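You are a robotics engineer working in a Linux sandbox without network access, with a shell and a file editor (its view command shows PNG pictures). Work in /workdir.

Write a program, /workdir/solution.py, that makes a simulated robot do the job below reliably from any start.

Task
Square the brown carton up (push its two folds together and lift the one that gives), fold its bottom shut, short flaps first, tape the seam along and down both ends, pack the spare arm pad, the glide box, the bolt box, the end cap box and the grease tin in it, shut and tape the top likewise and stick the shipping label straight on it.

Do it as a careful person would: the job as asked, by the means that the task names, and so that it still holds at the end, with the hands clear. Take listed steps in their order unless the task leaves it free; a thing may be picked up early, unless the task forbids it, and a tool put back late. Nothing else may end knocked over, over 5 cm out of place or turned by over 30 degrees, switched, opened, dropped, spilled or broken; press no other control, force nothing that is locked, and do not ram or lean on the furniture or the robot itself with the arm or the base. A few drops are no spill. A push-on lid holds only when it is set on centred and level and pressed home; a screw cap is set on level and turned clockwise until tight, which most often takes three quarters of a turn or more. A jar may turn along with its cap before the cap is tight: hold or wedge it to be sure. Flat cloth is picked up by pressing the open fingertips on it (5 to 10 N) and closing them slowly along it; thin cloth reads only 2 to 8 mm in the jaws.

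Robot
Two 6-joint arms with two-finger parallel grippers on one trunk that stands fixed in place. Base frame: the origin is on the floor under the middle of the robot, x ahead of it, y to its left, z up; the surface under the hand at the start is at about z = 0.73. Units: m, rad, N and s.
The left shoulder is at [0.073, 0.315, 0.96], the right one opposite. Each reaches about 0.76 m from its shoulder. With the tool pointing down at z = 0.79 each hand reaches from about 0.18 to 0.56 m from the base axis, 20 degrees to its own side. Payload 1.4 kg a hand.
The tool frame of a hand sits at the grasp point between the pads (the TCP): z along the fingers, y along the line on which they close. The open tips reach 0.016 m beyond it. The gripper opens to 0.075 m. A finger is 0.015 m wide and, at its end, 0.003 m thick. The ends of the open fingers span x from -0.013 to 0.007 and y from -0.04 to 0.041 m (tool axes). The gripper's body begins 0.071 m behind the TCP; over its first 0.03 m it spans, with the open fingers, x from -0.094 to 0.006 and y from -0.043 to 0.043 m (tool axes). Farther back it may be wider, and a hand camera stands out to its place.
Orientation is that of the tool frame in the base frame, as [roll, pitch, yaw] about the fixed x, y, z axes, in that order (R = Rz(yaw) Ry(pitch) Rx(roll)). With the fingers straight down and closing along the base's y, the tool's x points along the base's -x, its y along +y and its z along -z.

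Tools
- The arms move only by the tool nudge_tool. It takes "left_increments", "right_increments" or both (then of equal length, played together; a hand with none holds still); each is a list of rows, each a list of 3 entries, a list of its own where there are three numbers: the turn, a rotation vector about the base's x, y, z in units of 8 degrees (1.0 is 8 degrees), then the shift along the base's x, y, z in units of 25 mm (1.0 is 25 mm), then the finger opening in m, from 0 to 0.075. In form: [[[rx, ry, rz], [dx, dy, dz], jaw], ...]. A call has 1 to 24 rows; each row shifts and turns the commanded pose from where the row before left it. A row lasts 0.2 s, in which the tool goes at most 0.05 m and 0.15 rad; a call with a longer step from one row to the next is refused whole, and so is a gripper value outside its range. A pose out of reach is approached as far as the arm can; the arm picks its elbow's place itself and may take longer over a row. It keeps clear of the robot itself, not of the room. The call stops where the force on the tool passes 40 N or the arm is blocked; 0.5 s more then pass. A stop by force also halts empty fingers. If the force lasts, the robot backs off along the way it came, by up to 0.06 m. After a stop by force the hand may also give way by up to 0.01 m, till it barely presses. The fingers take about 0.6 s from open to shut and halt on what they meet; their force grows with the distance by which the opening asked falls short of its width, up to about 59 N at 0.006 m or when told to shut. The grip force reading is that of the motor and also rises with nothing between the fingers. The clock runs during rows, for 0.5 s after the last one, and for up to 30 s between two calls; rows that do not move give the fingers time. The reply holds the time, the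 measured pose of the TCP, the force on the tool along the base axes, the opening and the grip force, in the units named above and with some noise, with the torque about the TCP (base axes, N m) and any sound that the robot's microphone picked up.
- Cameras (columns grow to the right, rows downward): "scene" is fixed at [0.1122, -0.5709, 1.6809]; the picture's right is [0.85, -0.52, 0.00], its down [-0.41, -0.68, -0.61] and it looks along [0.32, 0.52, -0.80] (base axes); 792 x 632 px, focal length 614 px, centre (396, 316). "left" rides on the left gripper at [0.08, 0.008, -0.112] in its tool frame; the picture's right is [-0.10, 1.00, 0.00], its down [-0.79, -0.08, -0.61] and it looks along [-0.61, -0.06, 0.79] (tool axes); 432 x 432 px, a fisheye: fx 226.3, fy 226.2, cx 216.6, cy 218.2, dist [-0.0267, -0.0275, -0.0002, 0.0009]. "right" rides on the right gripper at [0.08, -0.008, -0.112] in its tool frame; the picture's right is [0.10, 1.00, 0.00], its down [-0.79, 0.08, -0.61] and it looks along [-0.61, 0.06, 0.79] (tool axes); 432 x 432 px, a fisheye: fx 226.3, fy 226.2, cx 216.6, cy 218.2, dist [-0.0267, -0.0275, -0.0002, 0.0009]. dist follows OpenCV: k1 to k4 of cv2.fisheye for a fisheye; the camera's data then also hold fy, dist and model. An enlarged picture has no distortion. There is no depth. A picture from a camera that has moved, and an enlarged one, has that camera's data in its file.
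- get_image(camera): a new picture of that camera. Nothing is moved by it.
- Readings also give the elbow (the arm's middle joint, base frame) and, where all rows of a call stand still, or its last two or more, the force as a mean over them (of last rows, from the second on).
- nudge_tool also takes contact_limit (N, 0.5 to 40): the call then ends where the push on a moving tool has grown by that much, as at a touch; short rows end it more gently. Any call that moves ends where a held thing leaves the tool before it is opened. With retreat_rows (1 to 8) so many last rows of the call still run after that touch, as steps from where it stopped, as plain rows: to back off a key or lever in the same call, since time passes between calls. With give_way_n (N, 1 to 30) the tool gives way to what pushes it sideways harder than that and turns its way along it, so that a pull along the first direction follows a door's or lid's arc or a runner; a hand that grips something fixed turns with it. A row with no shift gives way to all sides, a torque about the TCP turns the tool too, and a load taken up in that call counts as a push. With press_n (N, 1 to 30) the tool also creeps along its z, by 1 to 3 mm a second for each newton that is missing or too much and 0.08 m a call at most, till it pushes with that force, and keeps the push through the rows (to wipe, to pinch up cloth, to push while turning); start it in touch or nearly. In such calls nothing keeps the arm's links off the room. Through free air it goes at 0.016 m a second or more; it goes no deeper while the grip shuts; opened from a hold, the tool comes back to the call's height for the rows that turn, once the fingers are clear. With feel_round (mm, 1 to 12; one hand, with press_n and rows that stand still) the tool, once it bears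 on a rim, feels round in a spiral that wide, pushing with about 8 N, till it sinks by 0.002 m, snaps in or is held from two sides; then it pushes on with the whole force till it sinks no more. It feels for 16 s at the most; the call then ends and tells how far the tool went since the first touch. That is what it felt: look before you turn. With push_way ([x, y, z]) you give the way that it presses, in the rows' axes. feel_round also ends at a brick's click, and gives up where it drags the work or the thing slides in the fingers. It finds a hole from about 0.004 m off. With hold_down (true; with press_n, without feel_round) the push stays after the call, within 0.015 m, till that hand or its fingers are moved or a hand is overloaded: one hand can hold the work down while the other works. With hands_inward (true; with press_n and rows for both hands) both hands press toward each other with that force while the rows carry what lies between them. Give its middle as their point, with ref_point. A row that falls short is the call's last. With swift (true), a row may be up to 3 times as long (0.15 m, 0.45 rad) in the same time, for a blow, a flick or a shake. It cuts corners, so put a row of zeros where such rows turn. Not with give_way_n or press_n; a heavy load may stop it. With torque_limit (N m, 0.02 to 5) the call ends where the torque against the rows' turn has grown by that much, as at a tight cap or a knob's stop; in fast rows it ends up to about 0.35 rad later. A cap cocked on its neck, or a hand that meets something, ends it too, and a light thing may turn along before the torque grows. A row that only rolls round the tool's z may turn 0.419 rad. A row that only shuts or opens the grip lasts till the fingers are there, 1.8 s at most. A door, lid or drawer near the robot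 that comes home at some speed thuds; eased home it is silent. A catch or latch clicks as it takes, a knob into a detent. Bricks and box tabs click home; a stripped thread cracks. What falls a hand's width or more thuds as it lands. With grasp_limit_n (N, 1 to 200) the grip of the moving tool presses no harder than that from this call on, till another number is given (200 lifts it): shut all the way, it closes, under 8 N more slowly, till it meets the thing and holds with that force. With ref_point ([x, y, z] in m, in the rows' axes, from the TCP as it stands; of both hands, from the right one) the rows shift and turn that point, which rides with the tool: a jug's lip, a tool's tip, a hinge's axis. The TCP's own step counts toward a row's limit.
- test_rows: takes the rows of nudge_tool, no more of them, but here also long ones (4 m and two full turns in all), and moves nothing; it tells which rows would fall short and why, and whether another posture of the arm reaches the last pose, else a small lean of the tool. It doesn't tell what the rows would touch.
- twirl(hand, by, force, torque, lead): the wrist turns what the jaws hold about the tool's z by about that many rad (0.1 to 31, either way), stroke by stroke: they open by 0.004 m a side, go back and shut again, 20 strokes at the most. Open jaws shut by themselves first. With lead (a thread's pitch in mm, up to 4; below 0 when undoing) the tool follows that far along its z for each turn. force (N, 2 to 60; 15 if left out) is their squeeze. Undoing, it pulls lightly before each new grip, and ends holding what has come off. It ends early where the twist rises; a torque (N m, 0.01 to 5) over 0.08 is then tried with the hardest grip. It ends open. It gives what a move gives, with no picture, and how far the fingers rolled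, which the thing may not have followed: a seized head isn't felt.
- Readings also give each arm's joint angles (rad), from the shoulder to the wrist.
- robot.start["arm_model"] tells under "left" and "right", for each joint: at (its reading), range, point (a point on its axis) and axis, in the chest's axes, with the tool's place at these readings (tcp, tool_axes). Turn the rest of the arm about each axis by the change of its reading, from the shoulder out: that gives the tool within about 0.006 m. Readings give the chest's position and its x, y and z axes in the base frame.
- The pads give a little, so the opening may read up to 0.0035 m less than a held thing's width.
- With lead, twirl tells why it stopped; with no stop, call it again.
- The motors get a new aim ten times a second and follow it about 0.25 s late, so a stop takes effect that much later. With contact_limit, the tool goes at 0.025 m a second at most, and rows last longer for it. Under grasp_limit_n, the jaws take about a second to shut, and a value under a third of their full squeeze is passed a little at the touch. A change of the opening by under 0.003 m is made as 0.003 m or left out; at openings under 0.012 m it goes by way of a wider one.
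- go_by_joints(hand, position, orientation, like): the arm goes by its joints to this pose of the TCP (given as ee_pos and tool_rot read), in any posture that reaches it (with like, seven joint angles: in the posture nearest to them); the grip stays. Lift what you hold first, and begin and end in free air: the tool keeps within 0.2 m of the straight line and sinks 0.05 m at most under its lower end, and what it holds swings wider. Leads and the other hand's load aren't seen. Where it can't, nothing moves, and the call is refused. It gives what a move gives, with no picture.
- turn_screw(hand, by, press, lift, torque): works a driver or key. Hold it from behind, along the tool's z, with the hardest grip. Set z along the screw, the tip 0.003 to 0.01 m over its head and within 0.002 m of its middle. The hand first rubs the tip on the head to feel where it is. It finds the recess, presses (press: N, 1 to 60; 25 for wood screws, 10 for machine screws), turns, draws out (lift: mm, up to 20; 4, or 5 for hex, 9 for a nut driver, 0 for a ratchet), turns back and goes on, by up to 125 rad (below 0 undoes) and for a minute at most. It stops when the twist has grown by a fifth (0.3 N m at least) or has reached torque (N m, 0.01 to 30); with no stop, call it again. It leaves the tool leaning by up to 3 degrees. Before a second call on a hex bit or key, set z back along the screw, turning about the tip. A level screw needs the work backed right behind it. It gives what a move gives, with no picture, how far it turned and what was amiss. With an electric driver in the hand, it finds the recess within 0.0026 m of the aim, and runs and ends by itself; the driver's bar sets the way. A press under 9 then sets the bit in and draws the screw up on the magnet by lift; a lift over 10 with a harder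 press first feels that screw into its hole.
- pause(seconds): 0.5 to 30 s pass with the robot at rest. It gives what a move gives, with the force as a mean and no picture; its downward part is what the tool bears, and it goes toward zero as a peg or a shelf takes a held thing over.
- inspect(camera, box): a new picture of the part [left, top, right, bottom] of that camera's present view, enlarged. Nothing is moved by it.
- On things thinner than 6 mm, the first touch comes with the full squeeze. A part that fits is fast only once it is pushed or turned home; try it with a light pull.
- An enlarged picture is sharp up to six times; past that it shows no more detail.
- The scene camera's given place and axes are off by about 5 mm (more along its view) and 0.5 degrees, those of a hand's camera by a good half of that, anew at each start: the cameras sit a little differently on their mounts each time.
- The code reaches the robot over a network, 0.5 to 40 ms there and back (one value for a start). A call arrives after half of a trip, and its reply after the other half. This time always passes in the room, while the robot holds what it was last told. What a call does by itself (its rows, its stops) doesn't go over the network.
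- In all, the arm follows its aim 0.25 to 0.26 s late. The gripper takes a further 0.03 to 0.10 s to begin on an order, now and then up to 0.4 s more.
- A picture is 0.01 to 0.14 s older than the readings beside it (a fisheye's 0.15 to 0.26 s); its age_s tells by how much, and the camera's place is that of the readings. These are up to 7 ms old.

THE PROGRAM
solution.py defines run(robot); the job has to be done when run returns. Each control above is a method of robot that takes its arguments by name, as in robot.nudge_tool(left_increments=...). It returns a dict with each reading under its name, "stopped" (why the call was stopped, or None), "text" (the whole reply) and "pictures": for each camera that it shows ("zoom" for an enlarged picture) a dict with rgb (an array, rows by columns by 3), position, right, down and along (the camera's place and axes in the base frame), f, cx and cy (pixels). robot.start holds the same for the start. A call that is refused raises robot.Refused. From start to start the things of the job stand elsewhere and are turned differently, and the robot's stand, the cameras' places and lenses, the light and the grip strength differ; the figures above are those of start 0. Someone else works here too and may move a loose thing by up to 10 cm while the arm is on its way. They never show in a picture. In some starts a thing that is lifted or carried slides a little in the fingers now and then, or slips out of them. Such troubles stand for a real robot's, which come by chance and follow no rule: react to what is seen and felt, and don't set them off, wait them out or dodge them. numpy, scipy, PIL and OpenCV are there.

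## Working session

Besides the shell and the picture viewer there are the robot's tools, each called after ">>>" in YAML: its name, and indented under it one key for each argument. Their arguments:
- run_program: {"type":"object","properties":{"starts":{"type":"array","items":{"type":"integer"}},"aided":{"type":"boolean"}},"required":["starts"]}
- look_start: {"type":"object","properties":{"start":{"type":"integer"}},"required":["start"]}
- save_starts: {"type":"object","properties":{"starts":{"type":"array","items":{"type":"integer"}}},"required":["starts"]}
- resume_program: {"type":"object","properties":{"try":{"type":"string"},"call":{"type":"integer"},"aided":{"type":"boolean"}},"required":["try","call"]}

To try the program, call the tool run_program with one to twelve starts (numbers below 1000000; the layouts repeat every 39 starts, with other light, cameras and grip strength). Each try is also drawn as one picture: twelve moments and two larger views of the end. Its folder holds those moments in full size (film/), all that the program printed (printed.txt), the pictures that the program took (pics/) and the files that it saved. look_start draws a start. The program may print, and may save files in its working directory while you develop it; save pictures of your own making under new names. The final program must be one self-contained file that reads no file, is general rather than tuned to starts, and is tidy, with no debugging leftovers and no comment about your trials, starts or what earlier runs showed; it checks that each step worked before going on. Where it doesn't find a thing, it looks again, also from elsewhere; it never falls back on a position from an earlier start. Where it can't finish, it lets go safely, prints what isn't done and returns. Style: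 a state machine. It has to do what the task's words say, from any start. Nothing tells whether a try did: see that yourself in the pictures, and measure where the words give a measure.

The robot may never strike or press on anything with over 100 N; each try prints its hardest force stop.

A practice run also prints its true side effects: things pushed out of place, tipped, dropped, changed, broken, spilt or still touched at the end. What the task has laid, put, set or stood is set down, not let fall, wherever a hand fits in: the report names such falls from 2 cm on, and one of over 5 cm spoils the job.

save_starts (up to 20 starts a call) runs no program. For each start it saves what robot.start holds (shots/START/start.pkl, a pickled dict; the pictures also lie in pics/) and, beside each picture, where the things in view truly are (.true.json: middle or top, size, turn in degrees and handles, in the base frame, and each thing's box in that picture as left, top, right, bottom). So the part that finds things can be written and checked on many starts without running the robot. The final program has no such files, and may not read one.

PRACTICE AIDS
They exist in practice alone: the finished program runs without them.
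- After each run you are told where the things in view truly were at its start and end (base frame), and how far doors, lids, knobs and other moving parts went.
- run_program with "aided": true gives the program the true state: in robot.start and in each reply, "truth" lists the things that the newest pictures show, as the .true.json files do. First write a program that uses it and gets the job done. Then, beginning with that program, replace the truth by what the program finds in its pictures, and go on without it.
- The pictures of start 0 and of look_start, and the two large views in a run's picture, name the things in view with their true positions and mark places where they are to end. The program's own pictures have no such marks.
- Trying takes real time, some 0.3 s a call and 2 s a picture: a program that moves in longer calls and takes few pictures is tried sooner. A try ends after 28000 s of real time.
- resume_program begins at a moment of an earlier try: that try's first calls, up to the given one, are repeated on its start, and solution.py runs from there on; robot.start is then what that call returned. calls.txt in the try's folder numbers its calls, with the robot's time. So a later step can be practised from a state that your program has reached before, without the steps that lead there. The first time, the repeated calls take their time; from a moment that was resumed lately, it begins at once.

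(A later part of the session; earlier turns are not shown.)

>>> run_program:
  starts: [118,119,122,124,129,133,136,143]
  aided: true

```text
start 118: the program ran to its end; ended at 1124 s after 837 calls; force stops 0; side effects: none; picture: runs/106_start118/film.png
truly, at the start (base frame, m): brown carton middle [0.439, 0.037, 0.732], turned -100.0 degrees; spare arm pad middle [0.496, 0.353, 0.754], turned 81.0 degrees; brown carton inside top [0.395, 0.045, 0.818], turned -100.0 degrees; glide box middle [0.698, 0.281, 0.761], turned 81.0 degrees; bolt box middle [0.603, 0.29, 0.757], turned 81.0 degrees; end cap box middle [0.712, 0.375, 0.759], turned 171.0 degrees; grease tin middle [0.608, 0.386, 0.757], turned 81.0 degrees; shipping label middle [0.539, -0.485, 0.817], turned -83.0 degrees; red tape gun middle [0.499, -0.333, 0.771], turned 7.0 degrees; brown carton left bottom flap middle [0.357, 0.088, 0.739], turned to 0.0 degrees (shut 90.0, open 0.0); packing board middle [0.516, -0.417, 0.736], turned -83.0 degrees; label feeder middle [0.565, -0.482, 0.779], turned -83.0 degrees; brown carton front bottom flap middle [0.347, 0.054, 0.732], turned to 0.0 degrees (shut 90.0, open 0.0); brown carton right bottom flap middle [0.314, -0.148, 0.735], turned to -0.0 degrees (shut 90.0, open 0.0); brown carton left wall middle [0.446, 0.071, 0.739], turned to 2.0 degrees (shut 90.0, open 0.0); brown carton right wall middle [0.402, -0.165, 0.735], turned to 2.0 degrees (shut 90.0, open 0.0)
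truly, at the end (base frame, m): brown carton middle [0.491, -0.101, 0.782], turned -172.0 degrees; shipping label middle [0.482, -0.061, 0.835], turned -83.0 degrees; red tape gun middle [0.502, -0.329, 0.771], turned 7.0 degrees; packing board middle [0.516, -0.417, 0.736], turned -83.0 degrees; label feeder middle [0.565, -0.482, 0.779], turned -83.0 degrees; teal work t-shirt middle [0.477, 0.623, 0.774], its own corners (two of the hem, then the upper outer ends) [[0.383, 0.614, 0.734], [0.487, 0.642, 0.732], [0.396, 0.494, 0.742], [0.408, 0.682, 0.731]], the middle of its top edge [0.587, 0.59, 0.734], 12% lying open; order board middle [0.579, 0.341, 0.736], turned 81.0 degrees; brown carton front top flap middle [0.485, -0.058, 0.833], turned to 90.3 degrees (shut 90.0, open 0.0); brown carton right top flap middle [0.399, -0.025, 0.826], turned to 94.2 degrees (shut 90.0, open 0.0); brown carton back wall middle [0.464, 0.07, 0.782], turned to 91.3 degrees (shut 90.0, open 0.0); brown carton right wall middle [0.356, -0.031, 0.782], turned to 88.7 degrees (shut 90.0, open 0.0)
truly, parts that move: brown carton left bottom flap turns from 90 (shut) to 0 (open) degrees: 0 at the start, -0.9 to 155 on the way, 89.7 at the end; brown carton front bottom flap turns from 90 (shut) to 0 (open) degrees: 0 at the start, 0 to 90.4 on the way, 90 at the end; brown carton right bottom flap turns from 90 (shut) to 0 (open) degrees: -0 at the start, -1.2 to 150.6 on the way, 89.7 at the end; brown carton left wall turns from 90 (shut) to 0 (open) degrees: 2 at the start, 2 to 96.8 on the way, 88.7 at the end; brown carton right wall turns from 90 (shut) to 0 (open) degrees: 2 at the start, 2 to 135 on the way, 88.7 at the end; brown carton back wall turns from 90 (shut)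 to 0 (open) degrees: 178 at the start, 45 to 178 on the way, 91.3 at the end; brown carton back top flap turns from 90 (shut) to 0 (open) degrees: 0 at the start, 0 to 90.4 on the way, 90.3 at the end; brown carton back bottom flap turns from 90 (shut) to 0 (open) degrees: 0 at the start, 0 to 90.4 on the way, 90 at the end
The job is done.

start 119: the program ran to its end; ended at 1208 s after 890 calls; force stops 1, the hardest at 46 N; side effects: none; picture: runs/106_start119/film.png
truly, at the start (base frame, m): brown carton middle [0.418, 0.022, 0.732], turned -82.0 degrees; spare arm pad middle [0.763, 0.298, 0.754], turned -86.0 degrees; brown carton inside top [0.374, 0.016, 0.818], turned -82.0 degrees; glide box middle [0.551, 0.322, 0.761], turned -86.0 degrees; bolt box middle [0.645, 0.334, 0.757], turned -86.0 degrees; end cap box middle [0.558, 0.227, 0.759], turned 4.0 degrees; grease tin middle [0.662, 0.24, 0.757], turned -86.0 degrees; shipping label middle [0.533, -0.491, 0.817], turned -86.0 degrees; brown carton back bottom flap middle [0.347, -0.159, 0.742], turned to 0.0 degrees (shut 90.0, open 0.0); brown carton front bottom flap middle [0.325, 0.01, 0.732], turned to 0.0 degrees (shut 90.0, open 0.0); brown carton back wall middle [0.44, -0.146, 0.742], turned to 178.0 degrees (shut 90.0, open 0.0); brown carton left bottom flap middle [0.324, 0.045, 0.739], turned to 0.0 degrees (shut 90.0, open 0.0); brown carton left wall middle [0.413, 0.057, 0.739], turned to 2.0 degrees (shut 90.0, open 0.0); brown carton back top flap middle [0.533, -0.134, 0.742], turned to 0.0 degrees (shut 90.0, open 0.0); brown carton front top flap middle [0.511, 0.035, 0.732], turned to 0.0 degrees (shut 90.0, open 0.0); brown carton left top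 flap middle [0.502, 0.069, 0.739], turned to 0.0 degrees (shut 90.0, open 0.0)
truly, at the end (base frame, m): brown carton middle [0.491, -0.13, 0.782], turned -174.0 degrees; shipping label middle [0.483, -0.087, 0.835], turned -86.0 degrees; red tape gun middle [0.498, -0.336, 0.771], turned 5.0 degrees; packing board middle [0.514, -0.422, 0.736], turned -86.0 degrees; label feeder middle [0.561, -0.489, 0.779], turned -86.0 degrees; teal work t-shirt middle [0.477, 0.622, 0.774], its own corners (two of the hem, then the upper outer ends) [[0.383, 0.614, 0.734], [0.488, 0.642, 0.732], [0.397, 0.494, 0.742], [0.408, 0.682, 0.731]], the middle of its top edge [0.588, 0.59, 0.734], 12% lying open; brown carton front top flap middle [0.486, -0.087, 0.833], turned to 90.3 degrees (shut 90.0, open 0.0); brown carton right top flap middle [0.401, -0.051, 0.826], turned to 94.1 degrees (shut 90.0, open 0.0); brown carton right wall middle [0.359, -0.057, 0.782], turned to 88.6 degrees (shut 90.0, open 0.0); order board middle [0.654, 0.295, 0.736], turned -89.0 degrees
truly, parts that move: brown carton back bottom flap turns from 90 (shut) to 0 (open) degrees: 0 at the start, -1.6 to 90.4 on the way, 90 at the end; brown carton front bottom flap turns from 90 (shut) to 0 (open) degrees: 0 at the start, -3.1 to 90.4 on the way, 90 at the end; brown carton back wall turns from 90 (shut) to 0 (open) degrees: 178 at the start, 45.4 to 178 on the way, 91.4 at the end; brown carton left bottom flap turns from 90 (shut) to 0 (open) degrees: 0 at the start, -0.7 to 152.5 on the way, 89.7 at the end; brown carton left wall turns from 90 (shut) to 0 (open) degrees: 2 at the start, 2 to 94.3 on the way, 88.6 at the end; brown carton back top flap turns from 90 (shut) to 0 (open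) degrees: 0 at the start, -0.5 to 90.4 on the way, 90.3 at the end; brown carton front top flap turns from 90 (shut) to 0 (open) degrees: 0 at the start, -1.6 to 90.4 on the way, 90.3 at the end; brown carton left top flap turns from 90 (shut) to 0 (open) degrees: 0 at the start, -0.1 to 141.1 on the way, 90.3 at the end
fetch_board: stopped in row 3 (left hand): the force on the tool passed its limit at 46 N (the readings are from after the stop); the commanded pose is now the measured one
The job is done.

start 122: the program ran to its end; ended at 1154 s after 850 calls; force stops 0; side effects: none; picture: runs/106_start122/film.png
truly, at the start (base frame, m): brown carton middle [0.44, 0.025, 0.732], turned -90.0 degrees; spare arm pad middle [0.52, 0.318, 0.754], turned 90.0 degrees; brown carton inside top [0.395, 0.025, 0.818], turned -90.0 degrees; glide box middle [0.73, 0.278, 0.761], turned 90.0 degrees; bolt box middle [0.635, 0.273, 0.757], turned 90.0 degrees; end cap box middle [0.73, 0.373, 0.759], turned 180.0 degrees; grease tin middle [0.625, 0.368, 0.757], turned 90.0 degrees; shipping label middle [0.535, -0.515, 0.817], turned -90.0 degrees; teal work t-shirt middle [0.477, 0.622, 0.774], its own corners (two of the hem, then the upper outer ends) [[0.383, 0.614, 0.734], [0.488, 0.642, 0.732], [0.397, 0.494, 0.742], [0.408, 0.682, 0.731]], the middle of its top edge [0.588, 0.59, 0.734], 12% lying open; red tape gun middle [0.513, -0.36, 0.771], turned 0.0 degrees; packing board middle [0.52, -0.445, 0.736], turned -90.0 degrees; brown carton right bottom flap middle [0.35, -0.18, 0.735], turned to -0.0 degrees (shut 90.0, open 0.0); label feeder middle [0.561, -0.515, 0.779], turned -90.0 degrees; brown carton back bottom flap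 middle [0.346, -0.145, 0.742], turned to 0.0 degrees (shut 90.0, open 0.0); brown carton back wall middle [0.44, -0.145, 0.742], turned to 178.0 degrees (shut 90.0, open 0.0); brown carton back top flap middle [0.534, -0.145, 0.742], turned to 0.0 degrees (shut 90.0, open 0.0)
truly, at the end (base frame, m): brown carton middle [0.493, -0.13, 0.782], turned -172.0 degrees; shipping label middle [0.483, -0.089, 0.835], turned -84.0 degrees; red tape gun middle [0.515, -0.359, 0.771], turned 0.0 degrees; packing board middle [0.52, -0.445, 0.736], turned -90.0 degrees; label feeder middle [0.561, -0.515, 0.779], turned -90.0 degrees; teal work t-shirt middle [0.477, 0.622, 0.774], its own corners (two of the hem, then the upper outer ends) [[0.383, 0.614, 0.734], [0.488, 0.642, 0.732], [0.397, 0.494, 0.742], [0.408, 0.682, 0.731]], the middle of its top edge [0.588, 0.59, 0.734], 12% lying open; order board middle [0.602, 0.318, 0.736], turned 90.0 degrees; brown carton front top flap middle [0.487, -0.087, 0.833], turned to 90.3 degrees (shut 90.0, open 0.0); brown carton right top flap middle [0.401, -0.054, 0.826], turned to 93.8 degrees (shut 90.0, open 0.0); brown carton right wall middle [0.358, -0.061, 0.782], turned to 88.6 degrees (shut 90.0, open 0.0)
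truly, parts that move: brown carton right bottom flap turns from 90 (shut) to 0 (open) degrees: -0 at the start, -0.7 to 146.4 on the way, 89.7 at the end; brown carton back bottom flap turns from 90 (shut) to 0 (open) degrees: 0 at the start, -2.9 to 90.3 on the way, 90 at the end; brown carton back wall turns from 90 (shut) to 0 (open) degrees: 178 at the start, 45 to 178 on the way, 91.4 at the end; brown carton back top flap turns from 90 (shut) to 0 (open) degrees: 0 at the start, -1.5 to 90.4 on the way, 90.3 at the end; brown carton left wall turns from 90 (shut) to 0 (open) degrees: 2 at the start, 2 to 96 on the way, 88.6 at the end; brown carton left bottom flap turns from 90 (shut) to 0 (open) degrees: 0 at the start, -0.8 to 151.3 on the way, 89.7 at the end; brown carton front bottom flap turns from 90 (shut) to 0 (open) degrees: 0 at the start, -2.6 to 90.3 on the way, 90 at the end; brown carton left top flap turns from 90 (shut) to 0 (open) degrees: 0 at the start, 0 to 141.2 on the way, 90.6 at the end
The job is done.

start 124: the program ran to its end; ended at 1081 s after 808 calls; force stops 0; side effects: none; picture: runs/106_start124/film.png
truly, at the start (base frame, m): brown carton middle [0.376, -0.001, 0.732], turned -65.0 degrees; spare arm pad middle [0.51, 0.264, 0.754], turned -94.0 degrees; brown carton inside top [0.335, -0.02, 0.818], turned -65.0 degrees; glide box middle [0.302, 0.317, 0.761], turned -94.0 degrees; bolt box middle [0.398, 0.316, 0.757], turned -94.0 degrees; end cap box middle [0.297, 0.222, 0.759], turned -4.0 degrees; grease tin middle [0.402, 0.221, 0.757], turned -94.0 degrees; shipping label middle [0.425, -0.549, 0.817], turned -89.0 degrees; teal work t-shirt middle [0.377, 0.573, 0.774], its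 own corners (two of the hem, then the upper outer ends) [[0.283, 0.564, 0.734], [0.387, 0.592, 0.732], [0.296, 0.444, 0.742], [0.308, 0.632, 0.731]], the middle of its top edge [0.487, 0.54, 0.734], 12% lying open; brown carton front bottom flap middle [0.291, -0.042, 0.732], turned to 0.0 degrees (shut 90.0, open 0.0); brown carton left bottom flap middle [0.279, -0.008, 0.739], turned to 0.0 degrees (shut 90.0, open 0.0); brown carton back bottom flap middle [0.363, -0.195, 0.742], turned to 0.0 degrees (shut 90.0, open 0.0); brown carton left wall middle [0.361, 0.03, 0.739], turned to 2.0 degrees (shut 90.0, open 0.0); brown carton back wall middle [0.448, -0.155, 0.742], turned to 178.0 degrees (shut 90.0, open 0.0); brown carton right bottom flap middle [0.382, -0.225, 0.735], turned to -0.0 degrees (shut 90.0, open 0.0); brown carton right wall middle [0.463, -0.187, 0.735], turned to 2.0 degrees (shut 90.0, open 0.0)
truly, at the end (base frame, m): brown carton middle [0.488, -0.144, 0.782], turned -177.0 degrees; shipping label middle [0.477, -0.096, 0.835], turned -87.0 degrees; red tape gun middle [0.406, -0.393, 0.771], turned 1.0 degrees; teal work t-shirt middle [0.377, 0.573, 0.774], its own corners (two of the hem, then the upper outer ends) [[0.283, 0.564, 0.734], [0.387, 0.592, 0.732], [0.296, 0.444, 0.742], [0.308, 0.632, 0.731]], the middle of its top edge [0.487, 0.54, 0.734], 12% lying open; packing board middle [0.409, -0.479, 0.736], turned -89.0 degrees; label feeder middle [0.451, -0.548, 0.779], turned -89.0 degrees; order board middle [0.415, 0.27, 0.736], turned -94.0 degrees; brown carton front top flap middle [0.486, -0.101, 0.833], turned to 90.3 degrees (shut 90.0, open 0.0); brown carton right top flap middle [0.403, -0.061, 0.826],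 turned to 94.4 degrees (shut 90.0, open 0.0); brown carton right wall middle [0.36, -0.064, 0.782], turned to 88.6 degrees (shut 90.0, open 0.0)
truly, parts that move: brown carton front bottom flap turns from 90 (shut) to 0 (open) degrees: 0 at the start, -2.8 to 90.4 on the way, 90 at the end; brown carton left bottom flap turns from 90 (shut) to 0 (open) degrees: 0 at the start, -2.6 to 155 on the way, 89.7 at the end; brown carton back bottom flap turns from 90 (shut) to 0 (open) degrees: 0 at the start, -3.1 to 90.3 on the way, 90 at the end; brown carton left wall turns from 90 (shut) to 0 (open) degrees: 2 at the start, 2 to 130.2 on the way, 88.6 at the end; brown carton back wall turns from 90 (shut) to 0 (open) degrees: 178 at the start, 49.8 to 178 on the way, 91.4 at the end; brown carton right bottom flap turns from 90 (shut) to 0 (open) degrees: -0 at the start, -0.8 to 149.4 on the way, 89.7 at the end; brown carton right wall turns from 90 (shut) to 0 (open) degrees: 2 at the start, 2 to 130.2 on the way, 88.6 at the end; brown carton back top flap turns from 90 (shut) to 0 (open) degrees: 0 at the start, -1.7 to 90.4 on the way, 90.3 at the end
The job is done.

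start 129: the program ran to its end; ended at 1241 s after 931 calls; force stops 0; side effects: none; picture: runs/106_start129/film.png
truly, at the start (base frame, m): brown carton middle [0.377, -0.034, 0.732], turned -86.0 degrees; spare arm pad middle [0.523, 0.229, 0.754], turned -98.0 degrees; brown carton inside top [0.333, -0.038, 0.818], turned -86.0 degrees; glide box middle [0.321, 0.297, 0.761], turned -98.0 degrees; bolt box middle [0.416, 0.289, 0.757], turned -98.0 degrees; end cap box middle [0.308, 0.203, 0.759], turned -8.0 degrees; grease tin middle [0.413, 0.194, 0.757], turned -98.0 degrees; shipping label middle [0.487, -0.537, 0.817], turned -84.0 degrees; teal work t-shirt middle [0.427, 0.572, 0.774], its own corners (two of the hem, then the upper outer ends) [[0.333, 0.564, 0.734], [0.438, 0.592, 0.732], [0.347, 0.444, 0.742], [0.358, 0.632, 0.731]], the middle of its top edge [0.538, 0.54, 0.734], 12% lying open; brown carton front bottom flap middle [0.283, -0.041, 0.732], turned to 0.0 degrees (shut 90.0, open 0.0); brown carton back bottom flap middle [0.296, -0.211, 0.742], turned to 0.0 degrees (shut 90.0, open 0.0); brown carton back wall middle [0.39, -0.204, 0.742], turned to 178.0 degrees (shut 90.0, open 0.0); brown carton left bottom flap middle [0.285, -0.006, 0.739], turned to 0.0 degrees (shut 90.0, open 0.0); brown carton left wall middle [0.374, 0.001, 0.739], turned to 2.0 degrees (shut 90.0, open 0.0); brown carton right bottom flap middle [0.303, -0.245, 0.735], turned to -0.0 degrees (shut 90.0, open 0.0); brown carton right wall middle [0.392, -0.239, 0.735], turned to 2.0 degrees (shut 90.0, open 0.0)
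truly, at the end (base frame, m): brown carton middle [0.485, -0.147, 0.782], turned -176.0 degrees; shipping label middle [0.478, -0.106, 0.835], turned -87.0 degrees; red tape gun middle [0.446, -0.385, 0.771], turned 6.0 degrees; teal work t-shirt middle [0.427, 0.572, 0.774], its own corners (two of the hem, then the upper outer ends) [[0.333, 0.564, 0.734], [0.438, 0.592, 0.732], [0.347, 0.444, 0.742], [0.358, 0.632, 0.731]], the middle of its top edge [0.538, 0.54, 0.734], 12% lying open; packing board middle [0.465, -0.469, 0.736], turned -84.0 degrees; label feeder middle [0.513, -0.534, 0.779], turned -83.0 degrees; order board middle [0.429, 0.242, 0.736], turned -98.0 degrees; brown carton front top flap middle [0.482, -0.104, 0.833], turned to 90.3 degrees (shut 90.0, open 0.0); brown carton right top flap middle [0.399, -0.064, 0.826], turned to 93.9 degrees (shut 90.0, open 0.0); brown carton right wall middle [0.356, -0.068, 0.782], turned to 88.6 degrees (shut 90.0, open 0.0); brown carton front bottom flap middle [0.482, -0.104, 0.732], turned to 90.0 degrees (shut 90.0, open 0.0)
truly, parts that move: brown carton front bottom flap turns from 90 (shut) to 0 (open) degrees: 0 at the start, -1.8 to 90.4 on the way, 90 at the end; brown carton back bottom flap turns from 90 (shut) to 0 (open) degrees: 0 at the start, -1.8 to 90.4 on the way, 90 at the end; brown carton back wall turns from 90 (shut) to 0 (open) degrees: 178 at the start, 45 to 178 on the way, 91.4 at the end; brown carton left bottom flap turns from 90 (shut) to 0 (open) degrees: 0 at the start, 0 to 153.6 on the way, 89.7 at the end; brown carton left wall turns from 90 (shut) to 0 (open) degrees: 2 at the start, 2 to 135 on the way, 88.6 at the end; brown carton right bottom flap turns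 from 90 (shut) to 0 (open) degrees: -0 at the start, -0.3 to 151.8 on the way, 89.7 at the end; brown carton right wall turns from 90 (shut) to 0 (open) degrees: 2 at the start, 2 to 135 on the way, 88.6 at the end; brown carton left top flap turns from 90 (shut) to 0 (open) degrees: 0 at the start, 0 to 141.1 on the way, 90.5 at the end
tape: the tape didn't stick all the way
The job is done.

start 133: the program ran to its end; ended at 1097 s after 815 calls; force stops 0; side effects: none; picture: runs/106_start133/film.png
truly, at the start (base frame, m): spare arm pad middle [0.727, 0.26, 0.754], turned -100.0 degrees; brown carton inside top [0.465, 0.014, 0.818], turned -103.0 degrees; glide box middle [0.528, 0.337, 0.761], turned -100.0 degrees; bolt box middle [0.622, 0.325, 0.757], turned -100.0 degrees; end cap box middle [0.511, 0.243, 0.759], turned -10.0 degrees; grease tin middle [0.615, 0.23, 0.757], turned -100.0 degrees; shipping label middle [0.588, -0.559, 0.817], turned -88.0 degrees; brown carton back bottom flap middle [0.379, -0.14, 0.742], turned to 0.0 degrees (shut 90.0, open 0.0); brown carton right bottom flap middle [0.375, -0.175, 0.735], turned to -0.0 degrees (shut 90.0, open 0.0); brown carton front bottom flap middle [0.418, 0.025, 0.732], turned to 0.0 degrees (shut 90.0, open 0.0); brown carton left bottom flap middle [0.429, 0.058, 0.739], turned to 0.0 degrees (shut 90.0, open 0.0); brown carton back wall middle [0.47, -0.162, 0.742], turned to 178.0 degrees (shut 90.0, open 0.0); brown carton right wall middle [0.462, -0.196, 0.735], turned to 2.0 degrees (shut 90.0, open 0.0); brown carton left wall middle [0.517, 0.038, 0.739], turned to 2.0 degrees (shut 90.0, open 0.0); teal work t-shirt middle [0.527, 0.572, 0.774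], its own corners (two of the hem, then the upper outer ends) [[0.433, 0.564, 0.734], [0.538, 0.592, 0.732], [0.447, 0.444, 0.742], [0.458, 0.632, 0.731]], the middle of its top edge [0.638, 0.54, 0.734], 12% lying open; brown carton back top flap middle [0.562, -0.183, 0.742], turned to 0.0 degrees (shut 90.0, open 0.0)
truly, at the end (base frame, m): brown carton middle [0.488, -0.147, 0.782], turned -175.0 degrees; shipping label middle [0.482, -0.111, 0.835], turned -87.0 degrees; teal work t-shirt middle [0.527, 0.572, 0.774], its own corners (two of the hem, then the upper outer ends) [[0.433, 0.564, 0.734], [0.538, 0.592, 0.732], [0.447, 0.444, 0.742], [0.458, 0.632, 0.731]], the middle of its top edge [0.638, 0.54, 0.734], 12% lying open; red tape gun middle [0.565, -0.402, 0.771], turned 2.0 degrees; packing board middle [0.571, -0.49, 0.736], turned -88.0 degrees; label feeder middle [0.614, -0.559, 0.779], turned -88.0 degrees; brown carton front top flap middle [0.484, -0.104, 0.833], turned to 90.2 degrees (shut 90.0, open 0.0); brown carton right top flap middle [0.4, -0.067, 0.827], turned to 92.6 degrees (shut 90.0, open 0.0); brown carton right wall middle [0.357, -0.071, 0.782], turned to 88.6 degrees (shut 90.0, open 0.0); order board middle [0.617, 0.279, 0.736], turned -102.0 degrees
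truly, parts that move: brown carton back bottom flap turns from 90 (shut) to 0 (open) degrees: 0 at the start, -1.8 to 90.3 on the way, 90 at the end; brown carton right bottom flap turns from 90 (shut) to 0 (open) degrees: -0 at the start, -0.5 to 147.8 on the way, 89.7 at the end; brown carton front bottom flap turns from 90 (shut) to 0 (open) degrees: 0 at the start, -2.2 to 90.3 on the way, 90 at the end; brown carton left bottom flap turns from 90 (shut) to 0 (open) degrees: 0 at the start, 0 to 151.2 on the way, 89.7 at the end; brown carton back wall turns from 90 (shut) to 0 (open) degrees: 178 at the start, 45 to 178 on the way, 91.4 at the end; brown carton right wall turns from 90 (shut) to 0 (open) degrees: 2 at the start, 2 to 135 on the way, 88.6 at the end; brown carton left wall turns from 90 (shut) to 0 (open) degrees: 2 at the start, 2 to 135 on the way, 88.6 at the end; brown carton back top flap turns from 90 (shut) to 0 (open) degrees: 0 at the start, -1.8 to 90.4 on the way, 90.3 at the end
The job is done.

start 136: the program ran to its end; ended at 1341 s after 1001 calls; force stops 0; side effects: none; picture: runs/106_start136/film.png
truly, at the start (base frame, m): brown carton middle [0.422, 0.183, 0.732], turned -85.0 degrees; spare arm pad middle [0.581, 0.434, 0.754], turned -98.0 degrees; brown carton inside top [0.378, 0.179, 0.818], turned -85.0 degrees; glide box middle [0.379, 0.504, 0.761], turned -98.0 degrees; bolt box middle [0.473, 0.495, 0.757], turned -98.0 degrees; end cap box middle [0.365, 0.41, 0.759], turned -8.0 degrees; grease tin middle [0.47, 0.399, 0.757], turned -98.0 degrees; shipping label middle [0.483, -0.366, 0.817], turned -107.0 degrees; brown carton back bottom flap middle [0.344, 0.006, 0.742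], turned to 0.0 degrees (shut 90.0, open 0.0); brown carton back wall middle [0.438, 0.014, 0.742], turned to 178.0 degrees (shut 90.0, open 0.0); brown carton front bottom flap middle [0.329, 0.175, 0.732], turned to 0.0 degrees (shut 90.0, open 0.0); brown carton left bottom flap middle [0.33, 0.21, 0.739], turned to 0.0 degrees (shut 90.0, open 0.0); brown carton left wall middle [0.419, 0.218, 0.739], turned to 2.0 degrees (shut 90.0, open 0.0); brown carton back top flap middle [0.531, 0.023, 0.742], turned to 0.0 degrees (shut 90.0, open 0.0); brown carton front top flap middle [0.516, 0.192, 0.732], turned to 0.0 degrees (shut 90.0, open 0.0); brown carton left top flap middle [0.509, 0.226, 0.739], turned to 0.0 degrees (shut 90.0, open 0.0)
truly, at the end (base frame, m): brown carton middle [0.498, -0.044, 0.782], turned -168.0 degrees; shipping label middle [0.489, -0.003, 0.835], turned -79.0 degrees; label feeder middle [0.509, -0.373, 0.779], turned -107.0 degrees; order board middle [0.476, 0.448, 0.736], turned -98.0 degrees; packing board middle [0.49, -0.294, 0.736], turned -107.0 degrees; red tape gun middle [0.511, -0.207, 0.771], turned -16.0 degrees; brown carton back wall middle [0.459, 0.125, 0.782], turned to 91.2 degrees (shut 90.0, open 0.0); brown carton back top flap middle [0.468, 0.083, 0.833], turned to 90.3 degrees (shut 90.0, open 0.0); brown carton right top flap middle [0.401, 0.025, 0.828], turned to 91.6 degrees (shut 90.0, open 0.0); teal work t-shirt middle [0.477, 0.772, 0.774], its own corners (two of the hem, then the upper outer ends) [[0.383, 0.764, 0.734], [0.488, 0.792, 0.732], [0.397, 0.644, 0.742], [0.408, 0.832, 0.731]], the middle of its top edge [0.588, 0.74, 0.734], 12% lying open
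truly, parts that move: brown carton back bottom flap turns from 90 (shut) to 0 (open) degrees: 0 at the start, -0.5 to 90.4 on the way, 90 at the end; brown carton back wall turns from 90 (shut) to 0 (open) degrees: 178 at the start, 45 to 178 on the way, 91.2 at the end; brown carton front bottom flap turns from 90 (shut) to 0 (open) degrees: 0 at the start, -0.4 to 90.4 on the way, 90 at the end; brown carton left bottom flap turns from 90 (shut) to 0 (open) degrees: 0 at the start, -0.7 to 153 on the way, 89.7 at the end; brown carton left wall turns from 90 (shut) to 0 (open) degrees: 2 at the start, 2 to 135 on the way, 88.8 at the end; brown carton back top flap turns from 90 (shut) to 0 (open) degrees: 0 at the start, -1.4 to 90.4 on the way, 90.3 at the end; brown carton front top flap turns from 90 (shut) to 0 (open) degrees: 0 at the start, -1.5 to 90.4 on the way, 90.3 at the end; brown carton left top flap turns from 90 (shut) to 0 (open) degrees: 0 at the start, 0 to 141.2 on the way, 90 at the end
pack: stopped in row 5 (left hand): the held thing left the tool; the commanded pose is now the measured one
fold_short: a flap doesn't give
tape: the tape didn't stick all the way
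The job is done.

start 143: the program ran to its end; ended at 1128 s after 833 calls; force stops 0; side effects: none; picture: runs/106_start143/film.png
truly, at the start (base frame, m): spare arm pad middle [0.428, 0.4, 0.754], turned 78.0 degrees; brown carton inside top [0.429, 0.068, 0.818], turned -98.0 degrees; glide box middle [0.626, 0.318, 0.761], turned 78.0 degrees; bolt box middle [0.532, 0.333, 0.757], turned 78.0 degrees; end cap box middle [0.645, 0.411, 0.759], turned 168.0 degrees; grease tin middle [0.541, 0.428, 0.757], turned 78.0 degrees; shipping label middle [0.532, -0.481, 0.817], turned -87.0 degrees; brown carton back bottom flap middle [0.358, -0.093, 0.742], turned to 0.0 degrees (shut 90.0, open 0.0); brown carton right bottom flap middle [0.357, -0.129, 0.735], turned to -0.0 degrees (shut 90.0, open 0.0); brown carton front bottom flap middle [0.38, 0.075, 0.732], turned to 0.0 degrees (shut 90.0, open 0.0); brown carton left bottom flap middle [0.389, 0.109, 0.739], turned to 0.0 degrees (shut 90.0, open 0.0); brown carton back wall middle [0.451, -0.106, 0.742], turned to 178.0 degrees (shut 90.0, open 0.0); brown carton right wall middle [0.446, -0.141, 0.735], turned to 2.0 degrees (shut 90.0, open 0.0); brown carton left wall middle [0.478, 0.097, 0.739], turned to 2.0 degrees (shut 90.0, open 0.0); brown carton back top flap middle [0.544, -0.118, 0.742], turned to 0.0 degrees (shut 90.0, open 0.0); brown carton right top flap middle [0.536, -0.152, 0.735], turned to -0.0 degrees (shut 90.0, open 0.0)
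truly, at the end (base frame, m): brown carton middle [0.492, -0.08, 0.782], turned -171.0 degrees; shipping label middle [0.481, -0.034, 0.835], turned -82.0 degrees; red tape gun middle [0.5, -0.324, 0.771], turned 4.0 degrees; packing board middle [0.513, -0.412, 0.736], turned -87.0 degrees; order board middle [0.515, 0.382, 0.736], turned 78.0 degrees; label feeder middle [0.558, -0.48, 0.779], turned -87.0 degrees; teal work t-shirt middle [0.477, 0.672, 0.774], its own corners (two of the hem, then the upper outer ends) [[0.383, 0.664, 0.734], [0.488, 0.692, 0.732], [0.397, 0.544, 0.742], [0.408, 0.732, 0.731]], the middle of its top edge [0.588, 0.64, 0.734], 12% lying open; brown carton back wall middle [0.462, 0.091, 0.782], turned to 91.0 degrees (shut 90.0, open 0.0); brown carton back top flap middle [0.468, 0.048, 0.833], turned to 90.3 degrees (shut 90.0, open 0.0); brown carton front top flap middle [0.485, -0.038, 0.833], turned to 90.3 degrees (shut 90.0, open 0.0)
truly, parts that move: brown carton back bottom flap turns from 90 (shut) to 0 (open) degrees: 0 at the start, -4.1 to 90.4 on the way, 90 at the end; brown carton right bottom flap turns from 90 (shut) to 0 (open) degrees: -0 at the start, -1.1 to 143.1 on the way, 89.7 at the end; brown carton front bottom flap turns from 90 (shut) to 0 (open) degrees: 0 at the start, -3.6 to 90.4 on the way, 90 at the end; brown carton left bottom flap turns from 90 (shut) to 0 (open) degrees: 0 at the start, -1.5 to 152.8 on the way, 89.7 at the end; brown carton back wall turns from 90 (shut) to 0 (open) degrees: 178 at the start, 45 to 178 on the way, 91 at the end; brown carton right wall turns from 90 (shut) to 0 (open) degrees: 2 at the start, 2 to 135 on the way, 89 at the end; brown carton left wall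 turns from 90 (shut) to 0 (open) degrees: 2 at the start, 2 to 135 on the way, 89 at the end; brown carton back top flap turns from 90 (shut) to 0 (open) degrees: 0 at the start, -0.5 to 90.5 on the way, 90.3 at the end
The job is done.
```

```bash
cd /workdir; dev/g 106_start119 "== fetch_board" 210 | grep -v " find met .* \(glide\|bolt\|end cap\|grease\)" | head -36; grep -h "taped" runs/106*/log.txt | awk '{$1="";print}' | sort | uniq -c; grep -h "TROUBLE" runs/106*/log.txt | cut -c1-220
```

```text
355 == fetch_board t=489
358 find met [0.50 0.50] order board at 0.669 0.291 0.730 3 err 1.2 3.3 -0.2 mm -1.1 deg
358 find met [0.47] spare arm pad at 0.761 0.294 0.742 -86 err -0.6 0.0 -0.6 mm -0.1 deg
362 carton met [0.75] at 0.418 -0.055 46 open 92 flaps 2/1/0/0 err [-0.1 0.5 0.7] 0.0 tilt 0 open 87.8 bot 90/90/90/90
375 carton met [0.79] at 0.373 0.008 51 open 92 flaps 1/1/1/-0 err [0.2 1.5 0.7] -0.2 tilt 0 open 87.8 bot 90/90/90/90
379 find met [0.63 0.63] order board at 0.667 0.290 0.733 4 err -0.7 2.2 3.4 mm 0.3 deg
379 find met [0.41 0.40] spare arm pad at 0.763 0.297 0.743 -86 err 1.9 2.6 0.0 mm -0.2 deg
382    ! nudge_tool {'stopped': 'stopped in row 3 (left hand): the force on the tool passed its limit at 46 N (the readings are from after the stop); the commanded pose is now the measured o
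383    TROUBLE fetch_board stopped in row 3 (left hand): the force on the tool passed its limit at 46 N (the readings are from after the stop); the commanded pose is now the measured one T[0.372 0.007 0.783] b-
383 == recover t=529
395 carton met [0.86] at 0.372 0.008 51 open 92 flaps 2/1/-0/0 err [-0.5 0.5 1. ] -0.0 tilt 0 open 87.8 bot 90/90/90/90
395 == fetch_board t=543
398 find met [0.69 0.68] order board at 0.661 0.289 0.730 4 err 0.5 1.3 -0.5 mm 0.0 deg
398 find met [0.49] spare arm pad at 0.756 0.294 0.742 -86 err -0.7 0.0 -0.5 mm 0.2 deg
402 carton met [0.79] at 0.372 0.009 51 open 92 flaps 1/1/-1/-0 err [-0.3 2.3 0.7] -0.3 tilt 0 open 87.8 bot 90/90/90/90
414 carton met [0.76] at 0.373 -0.021 46 open 92 flaps 1/1/-4/-0 err [0.6 1.4 0.7] -0.2 tilt 0 open 87.8 bot 90/90/90/90
418 find met [0.50 0.50] order board at 0.661 0.293 0.730 4 err 0.6 5.0 -0.2 mm 0.3 deg
418 find met [0.31 0.30] spare arm pad at 0.760 0.300 0.742 -83 err 3.2 6.1 -0.7 mm 3.4 deg
432 find met [0.67 0.67] order board at 0.517 0.291 0.730 1 err -0.0 1.5 0.2 mm -0.3 deg
432 find met [0.39 0.39] spare arm pad at 0.615 0.293 0.742 -88 err -0.3 0.6 -0.2 mm -0.2 deg
435 find met [0.58 0.58] order board at 0.517 0.291 0.731 1 err -0.8 1.5 1.3 mm -0.3 deg
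435 find met [0.23 0.23] spare arm pad at 0.614 0.294 0.742 -89 err -1.9 1.9 -0.8 mm -0.5 deg
448 find met [0.68 0.68] order board at 0.458 0.295 0.732 0 err -1.3 1.4 1.9 mm 0.3 deg
448 find met [0.27 0.27] spare arm pad at 0.558 0.296 0.742 -90 err 0.3 2.6 -0.4 mm -1.1 deg
448 == pack t=607
451 find met [0.59] spare arm pad at 0.557 0.294 0.742 -90 err -0.4 0.6 -0.2 mm -0.4 deg
455 find met [0.49] spare arm pad at 0.560 0.292 0.742 -90 err 2.4 -0.8 -0.5 mm -0.5 deg
456    down l dp [-1 0 1] F [ 0. -0.1 0. ] jaw 75.0
464 held met [0.83] moved [2.1 0.3 1.1] turned [0.1 0.7 0.2] spare arm pad at 0.413 -0.007 0.946 -44 err 4.3 2.2 1.8 mm 0.0 deg
464 carton met [0.71] at 0.373 -0.023 46 open 92 flaps 1/0/-2/-1 err [-0.2 -0.5 1. ] 0.0 tilt 0 open 87.8 bot 90/90/90/90
472    set l dp [-2 -2 5] F [ 0.7 -0.1 -1.8] jaw 49.8
476 packed met 0.80 spare arm pad at 0.404 -0.010 0.738 -44 err -2.1 1.0 0.6 mm 0.1 deg
476 == pack t=645
485    down l dp [-2 1 0] F [ 0.2 -0.3 -0.3] jaw 74.8
491 held met [0.82] moved [ 0.1 -0.3 1.3] turned [ 0. -1.8 -0.1] glide box at 0.356 -0.059 0.936 136 err 7.1 0.7 3.2 mm 0.3 deg
491 carton met [0.62] at 0.373 -0.022 46 open 92 flaps 4/0/-3/0 err [-0.1 -0.3 1. ] 0.2 tilt 0 open 87.8 bot 90/90/90/90
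      1  taped near rr seam rrrrrrrrrrrr far rrrs
      2  taped near rrr seam rrrrrrrrrrr far rrrsrsrs
      1  taped near rrr seam rrrrrrrrrrr far rrrsrsrsrsrs
      7  taped near rrr seam rrrrrrrrrrrr far rrrs
      3  taped near rrr seam rrrrrrrrrrrr far rrrsrs
      1  taped near rrr seam rrrrrrrrrrrr far rrrsrsrs
      1  taped near rrr seam rrrrrrrrrrrr far rrrsrsrsrsrs
      1  taped near rsrr seam rrrrrrrrrrrrrr far rrrsrsrs
      1  taped near srrr seam rrrrrrrrrrrr far rrrsrsrsrsrs
383    TROUBLE fetch_board stopped in row 3 (left hand): the force on the tool passed its limit at 46 N (the readings are from after the stop); the commanded pose is now the measured one T[0.372 0.007 0.783] a[-0.00 0.00
331    TROUBLE tape the tape didn't stick all the way T[0.442 -0.038 0.866] a[0.00 -0.00 -1.00] b60 tilt -0 open 88.1 bot 90/94/90/93 top 0/0/2/-0 F [-1 0 3] [-1 -1 1]
515    TROUBLE pack stopped in row 5 (left hand): the held thing left the tool; the commanded pose is now the measured one T[0.369 0.032 0.782] a[0.00 -0.00 1.00] b-128 tilt -0 open 88.6 bot 90/90/90/90 top -2/0/0/0 F [ 
615    TROUBLE fold_short a flap doesn't give T[0.457 0.037 0.782] a[0.00 0.00 1.00] b-116 tilt 0 open 88.6 bot 90/90/90/90 top -2/65/-1/68 F [ 3 -1 -3] [-1 2 -5]
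782    TROUBLE tape the tape didn't stick all the way T[0.454 0.038 0.782] a[-0.00 -0.00 1.00] b-116 tilt 0 open 88.9 bot 90/90/90/90 top 90/91/90/92 F [0 0 1] [ 0 -1 0]
```

```bash
cd /workdir && for r in runs/106*; do dev/g $(basename $r) "== press_label" 150 | grep "label at" | tail -1 | cut -c1-120; done
```

```text
837 find met [0.66] label at 0.477 -0.070 0.837 6 err -4.4 -3.9 2.2 mm -0.8 deg
890 find met [0.64] label at 0.480 -0.090 0.836 4 err -0.1 -0.5 0.7 mm 0.4 deg
850 find met [0.66] label at 0.482 -0.092 0.836 6 err -0.6 0.5 0.6 mm 0.6 deg
808 find met [0.82] label at 0.475 -0.097 0.837 3 err -2.3 -2.2 1.9 mm -0.7 deg
931 find met [0.76] label at 0.473 -0.111 0.838 3 err -1.3 -3.4 2.6 mm -0.2 deg
815 find met [0.71] label at 0.479 -0.117 0.838 2 err -1.7 -3.4 2.8 mm -1.0 deg
1001 find met [0.88] label at 0.485 -0.003 0.836 11 err -0.1 1.8 1.0 mm 0.2 deg
833 find met [0.69] label at 0.478 -0.041 0.836 8 err -0.8 -3.9 1.4 mm -0.2 deg
```

```bash
cd /workdir && awk '$1>=376 && $1<=396' runs/106_start119/log.txt | grep -v "find met" | cut -c1-330; awk '$1>=418 && $1<=432' runs/106_start119/log.txt | grep -v "find met" | cut -c1-200; sed -n '378,384p' runs/106_start119/calls.txt | cut -c1-300
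```

```text
382    ! nudge_tool {'stopped': 'stopped in row 3 (left hand): the force on the tool passed its limit at 46 N (the readings are from after the stop); the commanded pose is now the measured o
383    TROUBLE fetch_board stopped in row 3 (left hand): the force on the tool passed its limit at 46 N (the readings are from after the stop); the commanded pose is now the measured one T[0.372 0.007 0.783] a[-0.00 0.00 1.00] b-129 tilt 0 open 87.8 bot 90/90/90/90 top 1/-0/0/0 F [0 0 0] [0 0 0]
383 == recover t=529
395 carton met [0.86] at 0.372 0.008 51 open 92 flaps 2/1/-0/0 err [-0.5 0.5 1. ] -0.0 tilt 0 open 87.8 bot 90/90/90/90 top 1/-0/0/0
395 == fetch_board t=543
421   haul lag [4. 0.] pull [0. 0.]
422   haul lag [21. -1.] pull [0.1 0. ]
423   haul lag [15. 2.] pull [ 0.5 -0. ]
424   haul lag [12. 2.] pull [0.8 0. ]
425   haul lag [7. 3.] pull [1.1 0.1]
426   haul lag [10. 3.] pull [1.2 0.1]
427   haul lag [2. 4.] pull [1.5 0.2]
428   haul lag [5. 2.] pull [1.5 0.3]
378 522.0 s inspect
379 522.1 s get_image
380 525.5 s nudge_tool
381 527.4 s nudge_tool
382 528.8 s nudge_tool
383 528.8 s inspect
384 529.8 s nudge_tool
```

```bash
cd /workdir && dev/pc 106_start119 420 3 378 379 417 418; sed -n 1,60p dev/spy.py | cut -c1-220
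```

```text
# ---------------------------------------------------------------- dev only
import pickle, time, base64
np.set_printoptions(precision=1, suppress=True, linewidth=200)
class Spy:
    def __init__(s, robot):
        s.robot, s.start, s.Refused, s.n, s.truth, s.shots = robot, robot.start, robot.Refused, 0, {}, []
        s.log = open('log.txt', 'w'); s.box = None; s.gauge = np.eye(4); s.marks = {}; s.clock = 0
        s.take(robot.start)
    def take(s, r):
        s.now = r.get('truth') or []
        for t in s.now: s.truth[t['name']] = t
        if s.now: s.box = truth_carton(s.now, s.box)
    def __getattr__(s, name):
        def call(**kw):
            s.n += 1; r = getattr(s.robot, name)(**kw); s.clock = r.get('clock', s.clock)
            if name in ('get_image', 'inspect'): s.take(r)
            odd = {k: v for k, v in r.items() if not (k.startswith(('left_', 'right_', 'chest')) or 'stops so far' in k or 'joints allow' in k or 'times; it' in k or k in ('text', 'clock', 'pictures', 'truth', 'taken', '
            if odd and not QUIET(odd): log('   !', name, str(odd)[:170])
            return r
        return call
QUIET = lambda odd: False
def log(*a): print(SPY.n, *a, file=SPY.log, flush=True)
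def fmt(v):
    if isinstance(v, float): return '%.2f' % v
    if isinstance(v, (list, tuple)): return '[' + ' '.join(map(fmt, v)) + ']'
    if isinstance(v, dict): return '{' + ' '.join(k[:1] + ':' + fmt(x) for k, x in v.items()) + '}'
    return ' '.join(str(v).split())
def true_text():
    if not SPY.box: return ''
    K, th, fl = SPY.box; K = SPY.gauge @ K
    ends = ['/'.join('%.0f' % fl[w, e] if (w, e) in fl else '?' for w in WALLS) for e in (-1, 1)]
    return 'T[%.3f %.3f %.3f] a[%.2f %.2f %.2f] b%.0f tilt %.0f open %.1f bot %s top %s' % (*K[:3, 3], *K[:3, 0], np.arctan2(-K[0, 1], K[1, 1]) / DEG, np.arcsin(K[2, 1]) / DEG, th / DEG, *ends)
def state_of():
    j = SPY.job; plain = lambda o: {k: v for k, v in o.__dict__.items() if k not in ('robot', 'arms', 'eyes', 'arm', 'scene', 'reply', 'held', 'carton', 'leaflet')}
    return dict(job=plain(j), eyes=plain(j.eyes), arms={h: plain(j.arms[h]) for h in HANDS}, held={h: j.arms[h].held and tuple(j.arms[h].held) for h in HANDS},
                leaflet=[tuple(p) for p in j.eyes.leaflet], carton=j.eyes.carton and tuple(j.eyes.carton), n=SPY.n, gauge=SPY.gauge, box=SPY.box, truth=SPY.truth, reply={k: v for k, v in j.arms.reply.items() if k not in 
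def restore(j, st):
    j.__dict__.update(st['job']); j.eyes.__dict__.update(st['eyes']); j.eyes.carton = st['carton'] and Carton(*st['carton']); j.eyes.leaflet = [Part(*p) for p in st.get('leaflet', [])]
    for h in HANDS: j.arms[h].__dict__.update(st['arms'][h]); j.arms[h].held = st['held'][h] and Held(*st['held'][h])
def note(tag, views=None, carton=None, thing=None, **kw):
    text = ' '.join(k + ' ' + fmt(v) for k, v in kw.items())
    if tag == 'survey' and SPY.box:
        E = SPY.job.eyes; SPY.gauge = E.carton.middle() @ inv(SPY.box[0]); SPY.gauge = slid(np.eye(4), (*SPY.gauge[:2, 3], heading(SPY.gauge)))
        text += ' gauge ' + off(E.carton.middle(), SPY.box[0]); P = _true_poses(SPY.truth.values())
        text += ''.join(' | %s %.0f %.0f %.0f' % (n[:5], *((E.things[n] - SPY.gauge @ P[n])[:2, 3] * 1000), 0 if 'tin' in n else ((heading(E.things[n]) - heading(SPY.gauge @ P[n])) / DEG + 90) % 180 - 90) for n in P)
    if carton:
        M = carton.middle(); text += ' at %.3f %.3f %.0f open %.0f flaps %s' % (*carton.place[:2, 3], heading(carton.place) / DEG, carton.opening / DEG, '/'.join('%.0f' % a for a in carton.flaps / DEG))
        if SPY.box:
            K = SPY.gauge @ SPY.box[0]; text += ' err %s %.1f ' % (fmt((M - K)[:3, 3] * 1000), ((np.arctan2(M[1, 1], M[0, 1]) - np.arctan2(K[1, 1], K[0, 1])) / DEG + 90) % 180 - 90) + true_text()[true_text().index('tilt'
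    if thing:
        name, pose = thing; P = _true_poses(SPY.truth.values()); text += ' ' + name + ' at %.3f %.3f %.3f %.0f' % (*pose[:3, 3], heading(pose) / DEG) + (' err ' + fmt(off(pose, SPY.gauge @ P[name])) if name in P else '')
    log(tag, text)
    if views:
        pickle.dump(dict(state=state_of(), found=carton and tuple(carton), thing=thing, views=[(v.camera, v.call, v.meta, v.reply) for v in views]), open('n%04d_%s.pkl' % (SPY.n, tag.replace(' ', '_')), 'wb'))
def say(tag, *hands):
    A = SPY.job.arms
    for h in hands or HANDS:
        T, C = A.pose(h), A[h].goal
        log('  ', tag, h[0], 'dp', fmt(((T - C)[:3, 3] * 1000).round().astype(int)), 'F', fmt(A.force(h)), 'jaw %.1f' % (1000 * A.opening(h)))
```

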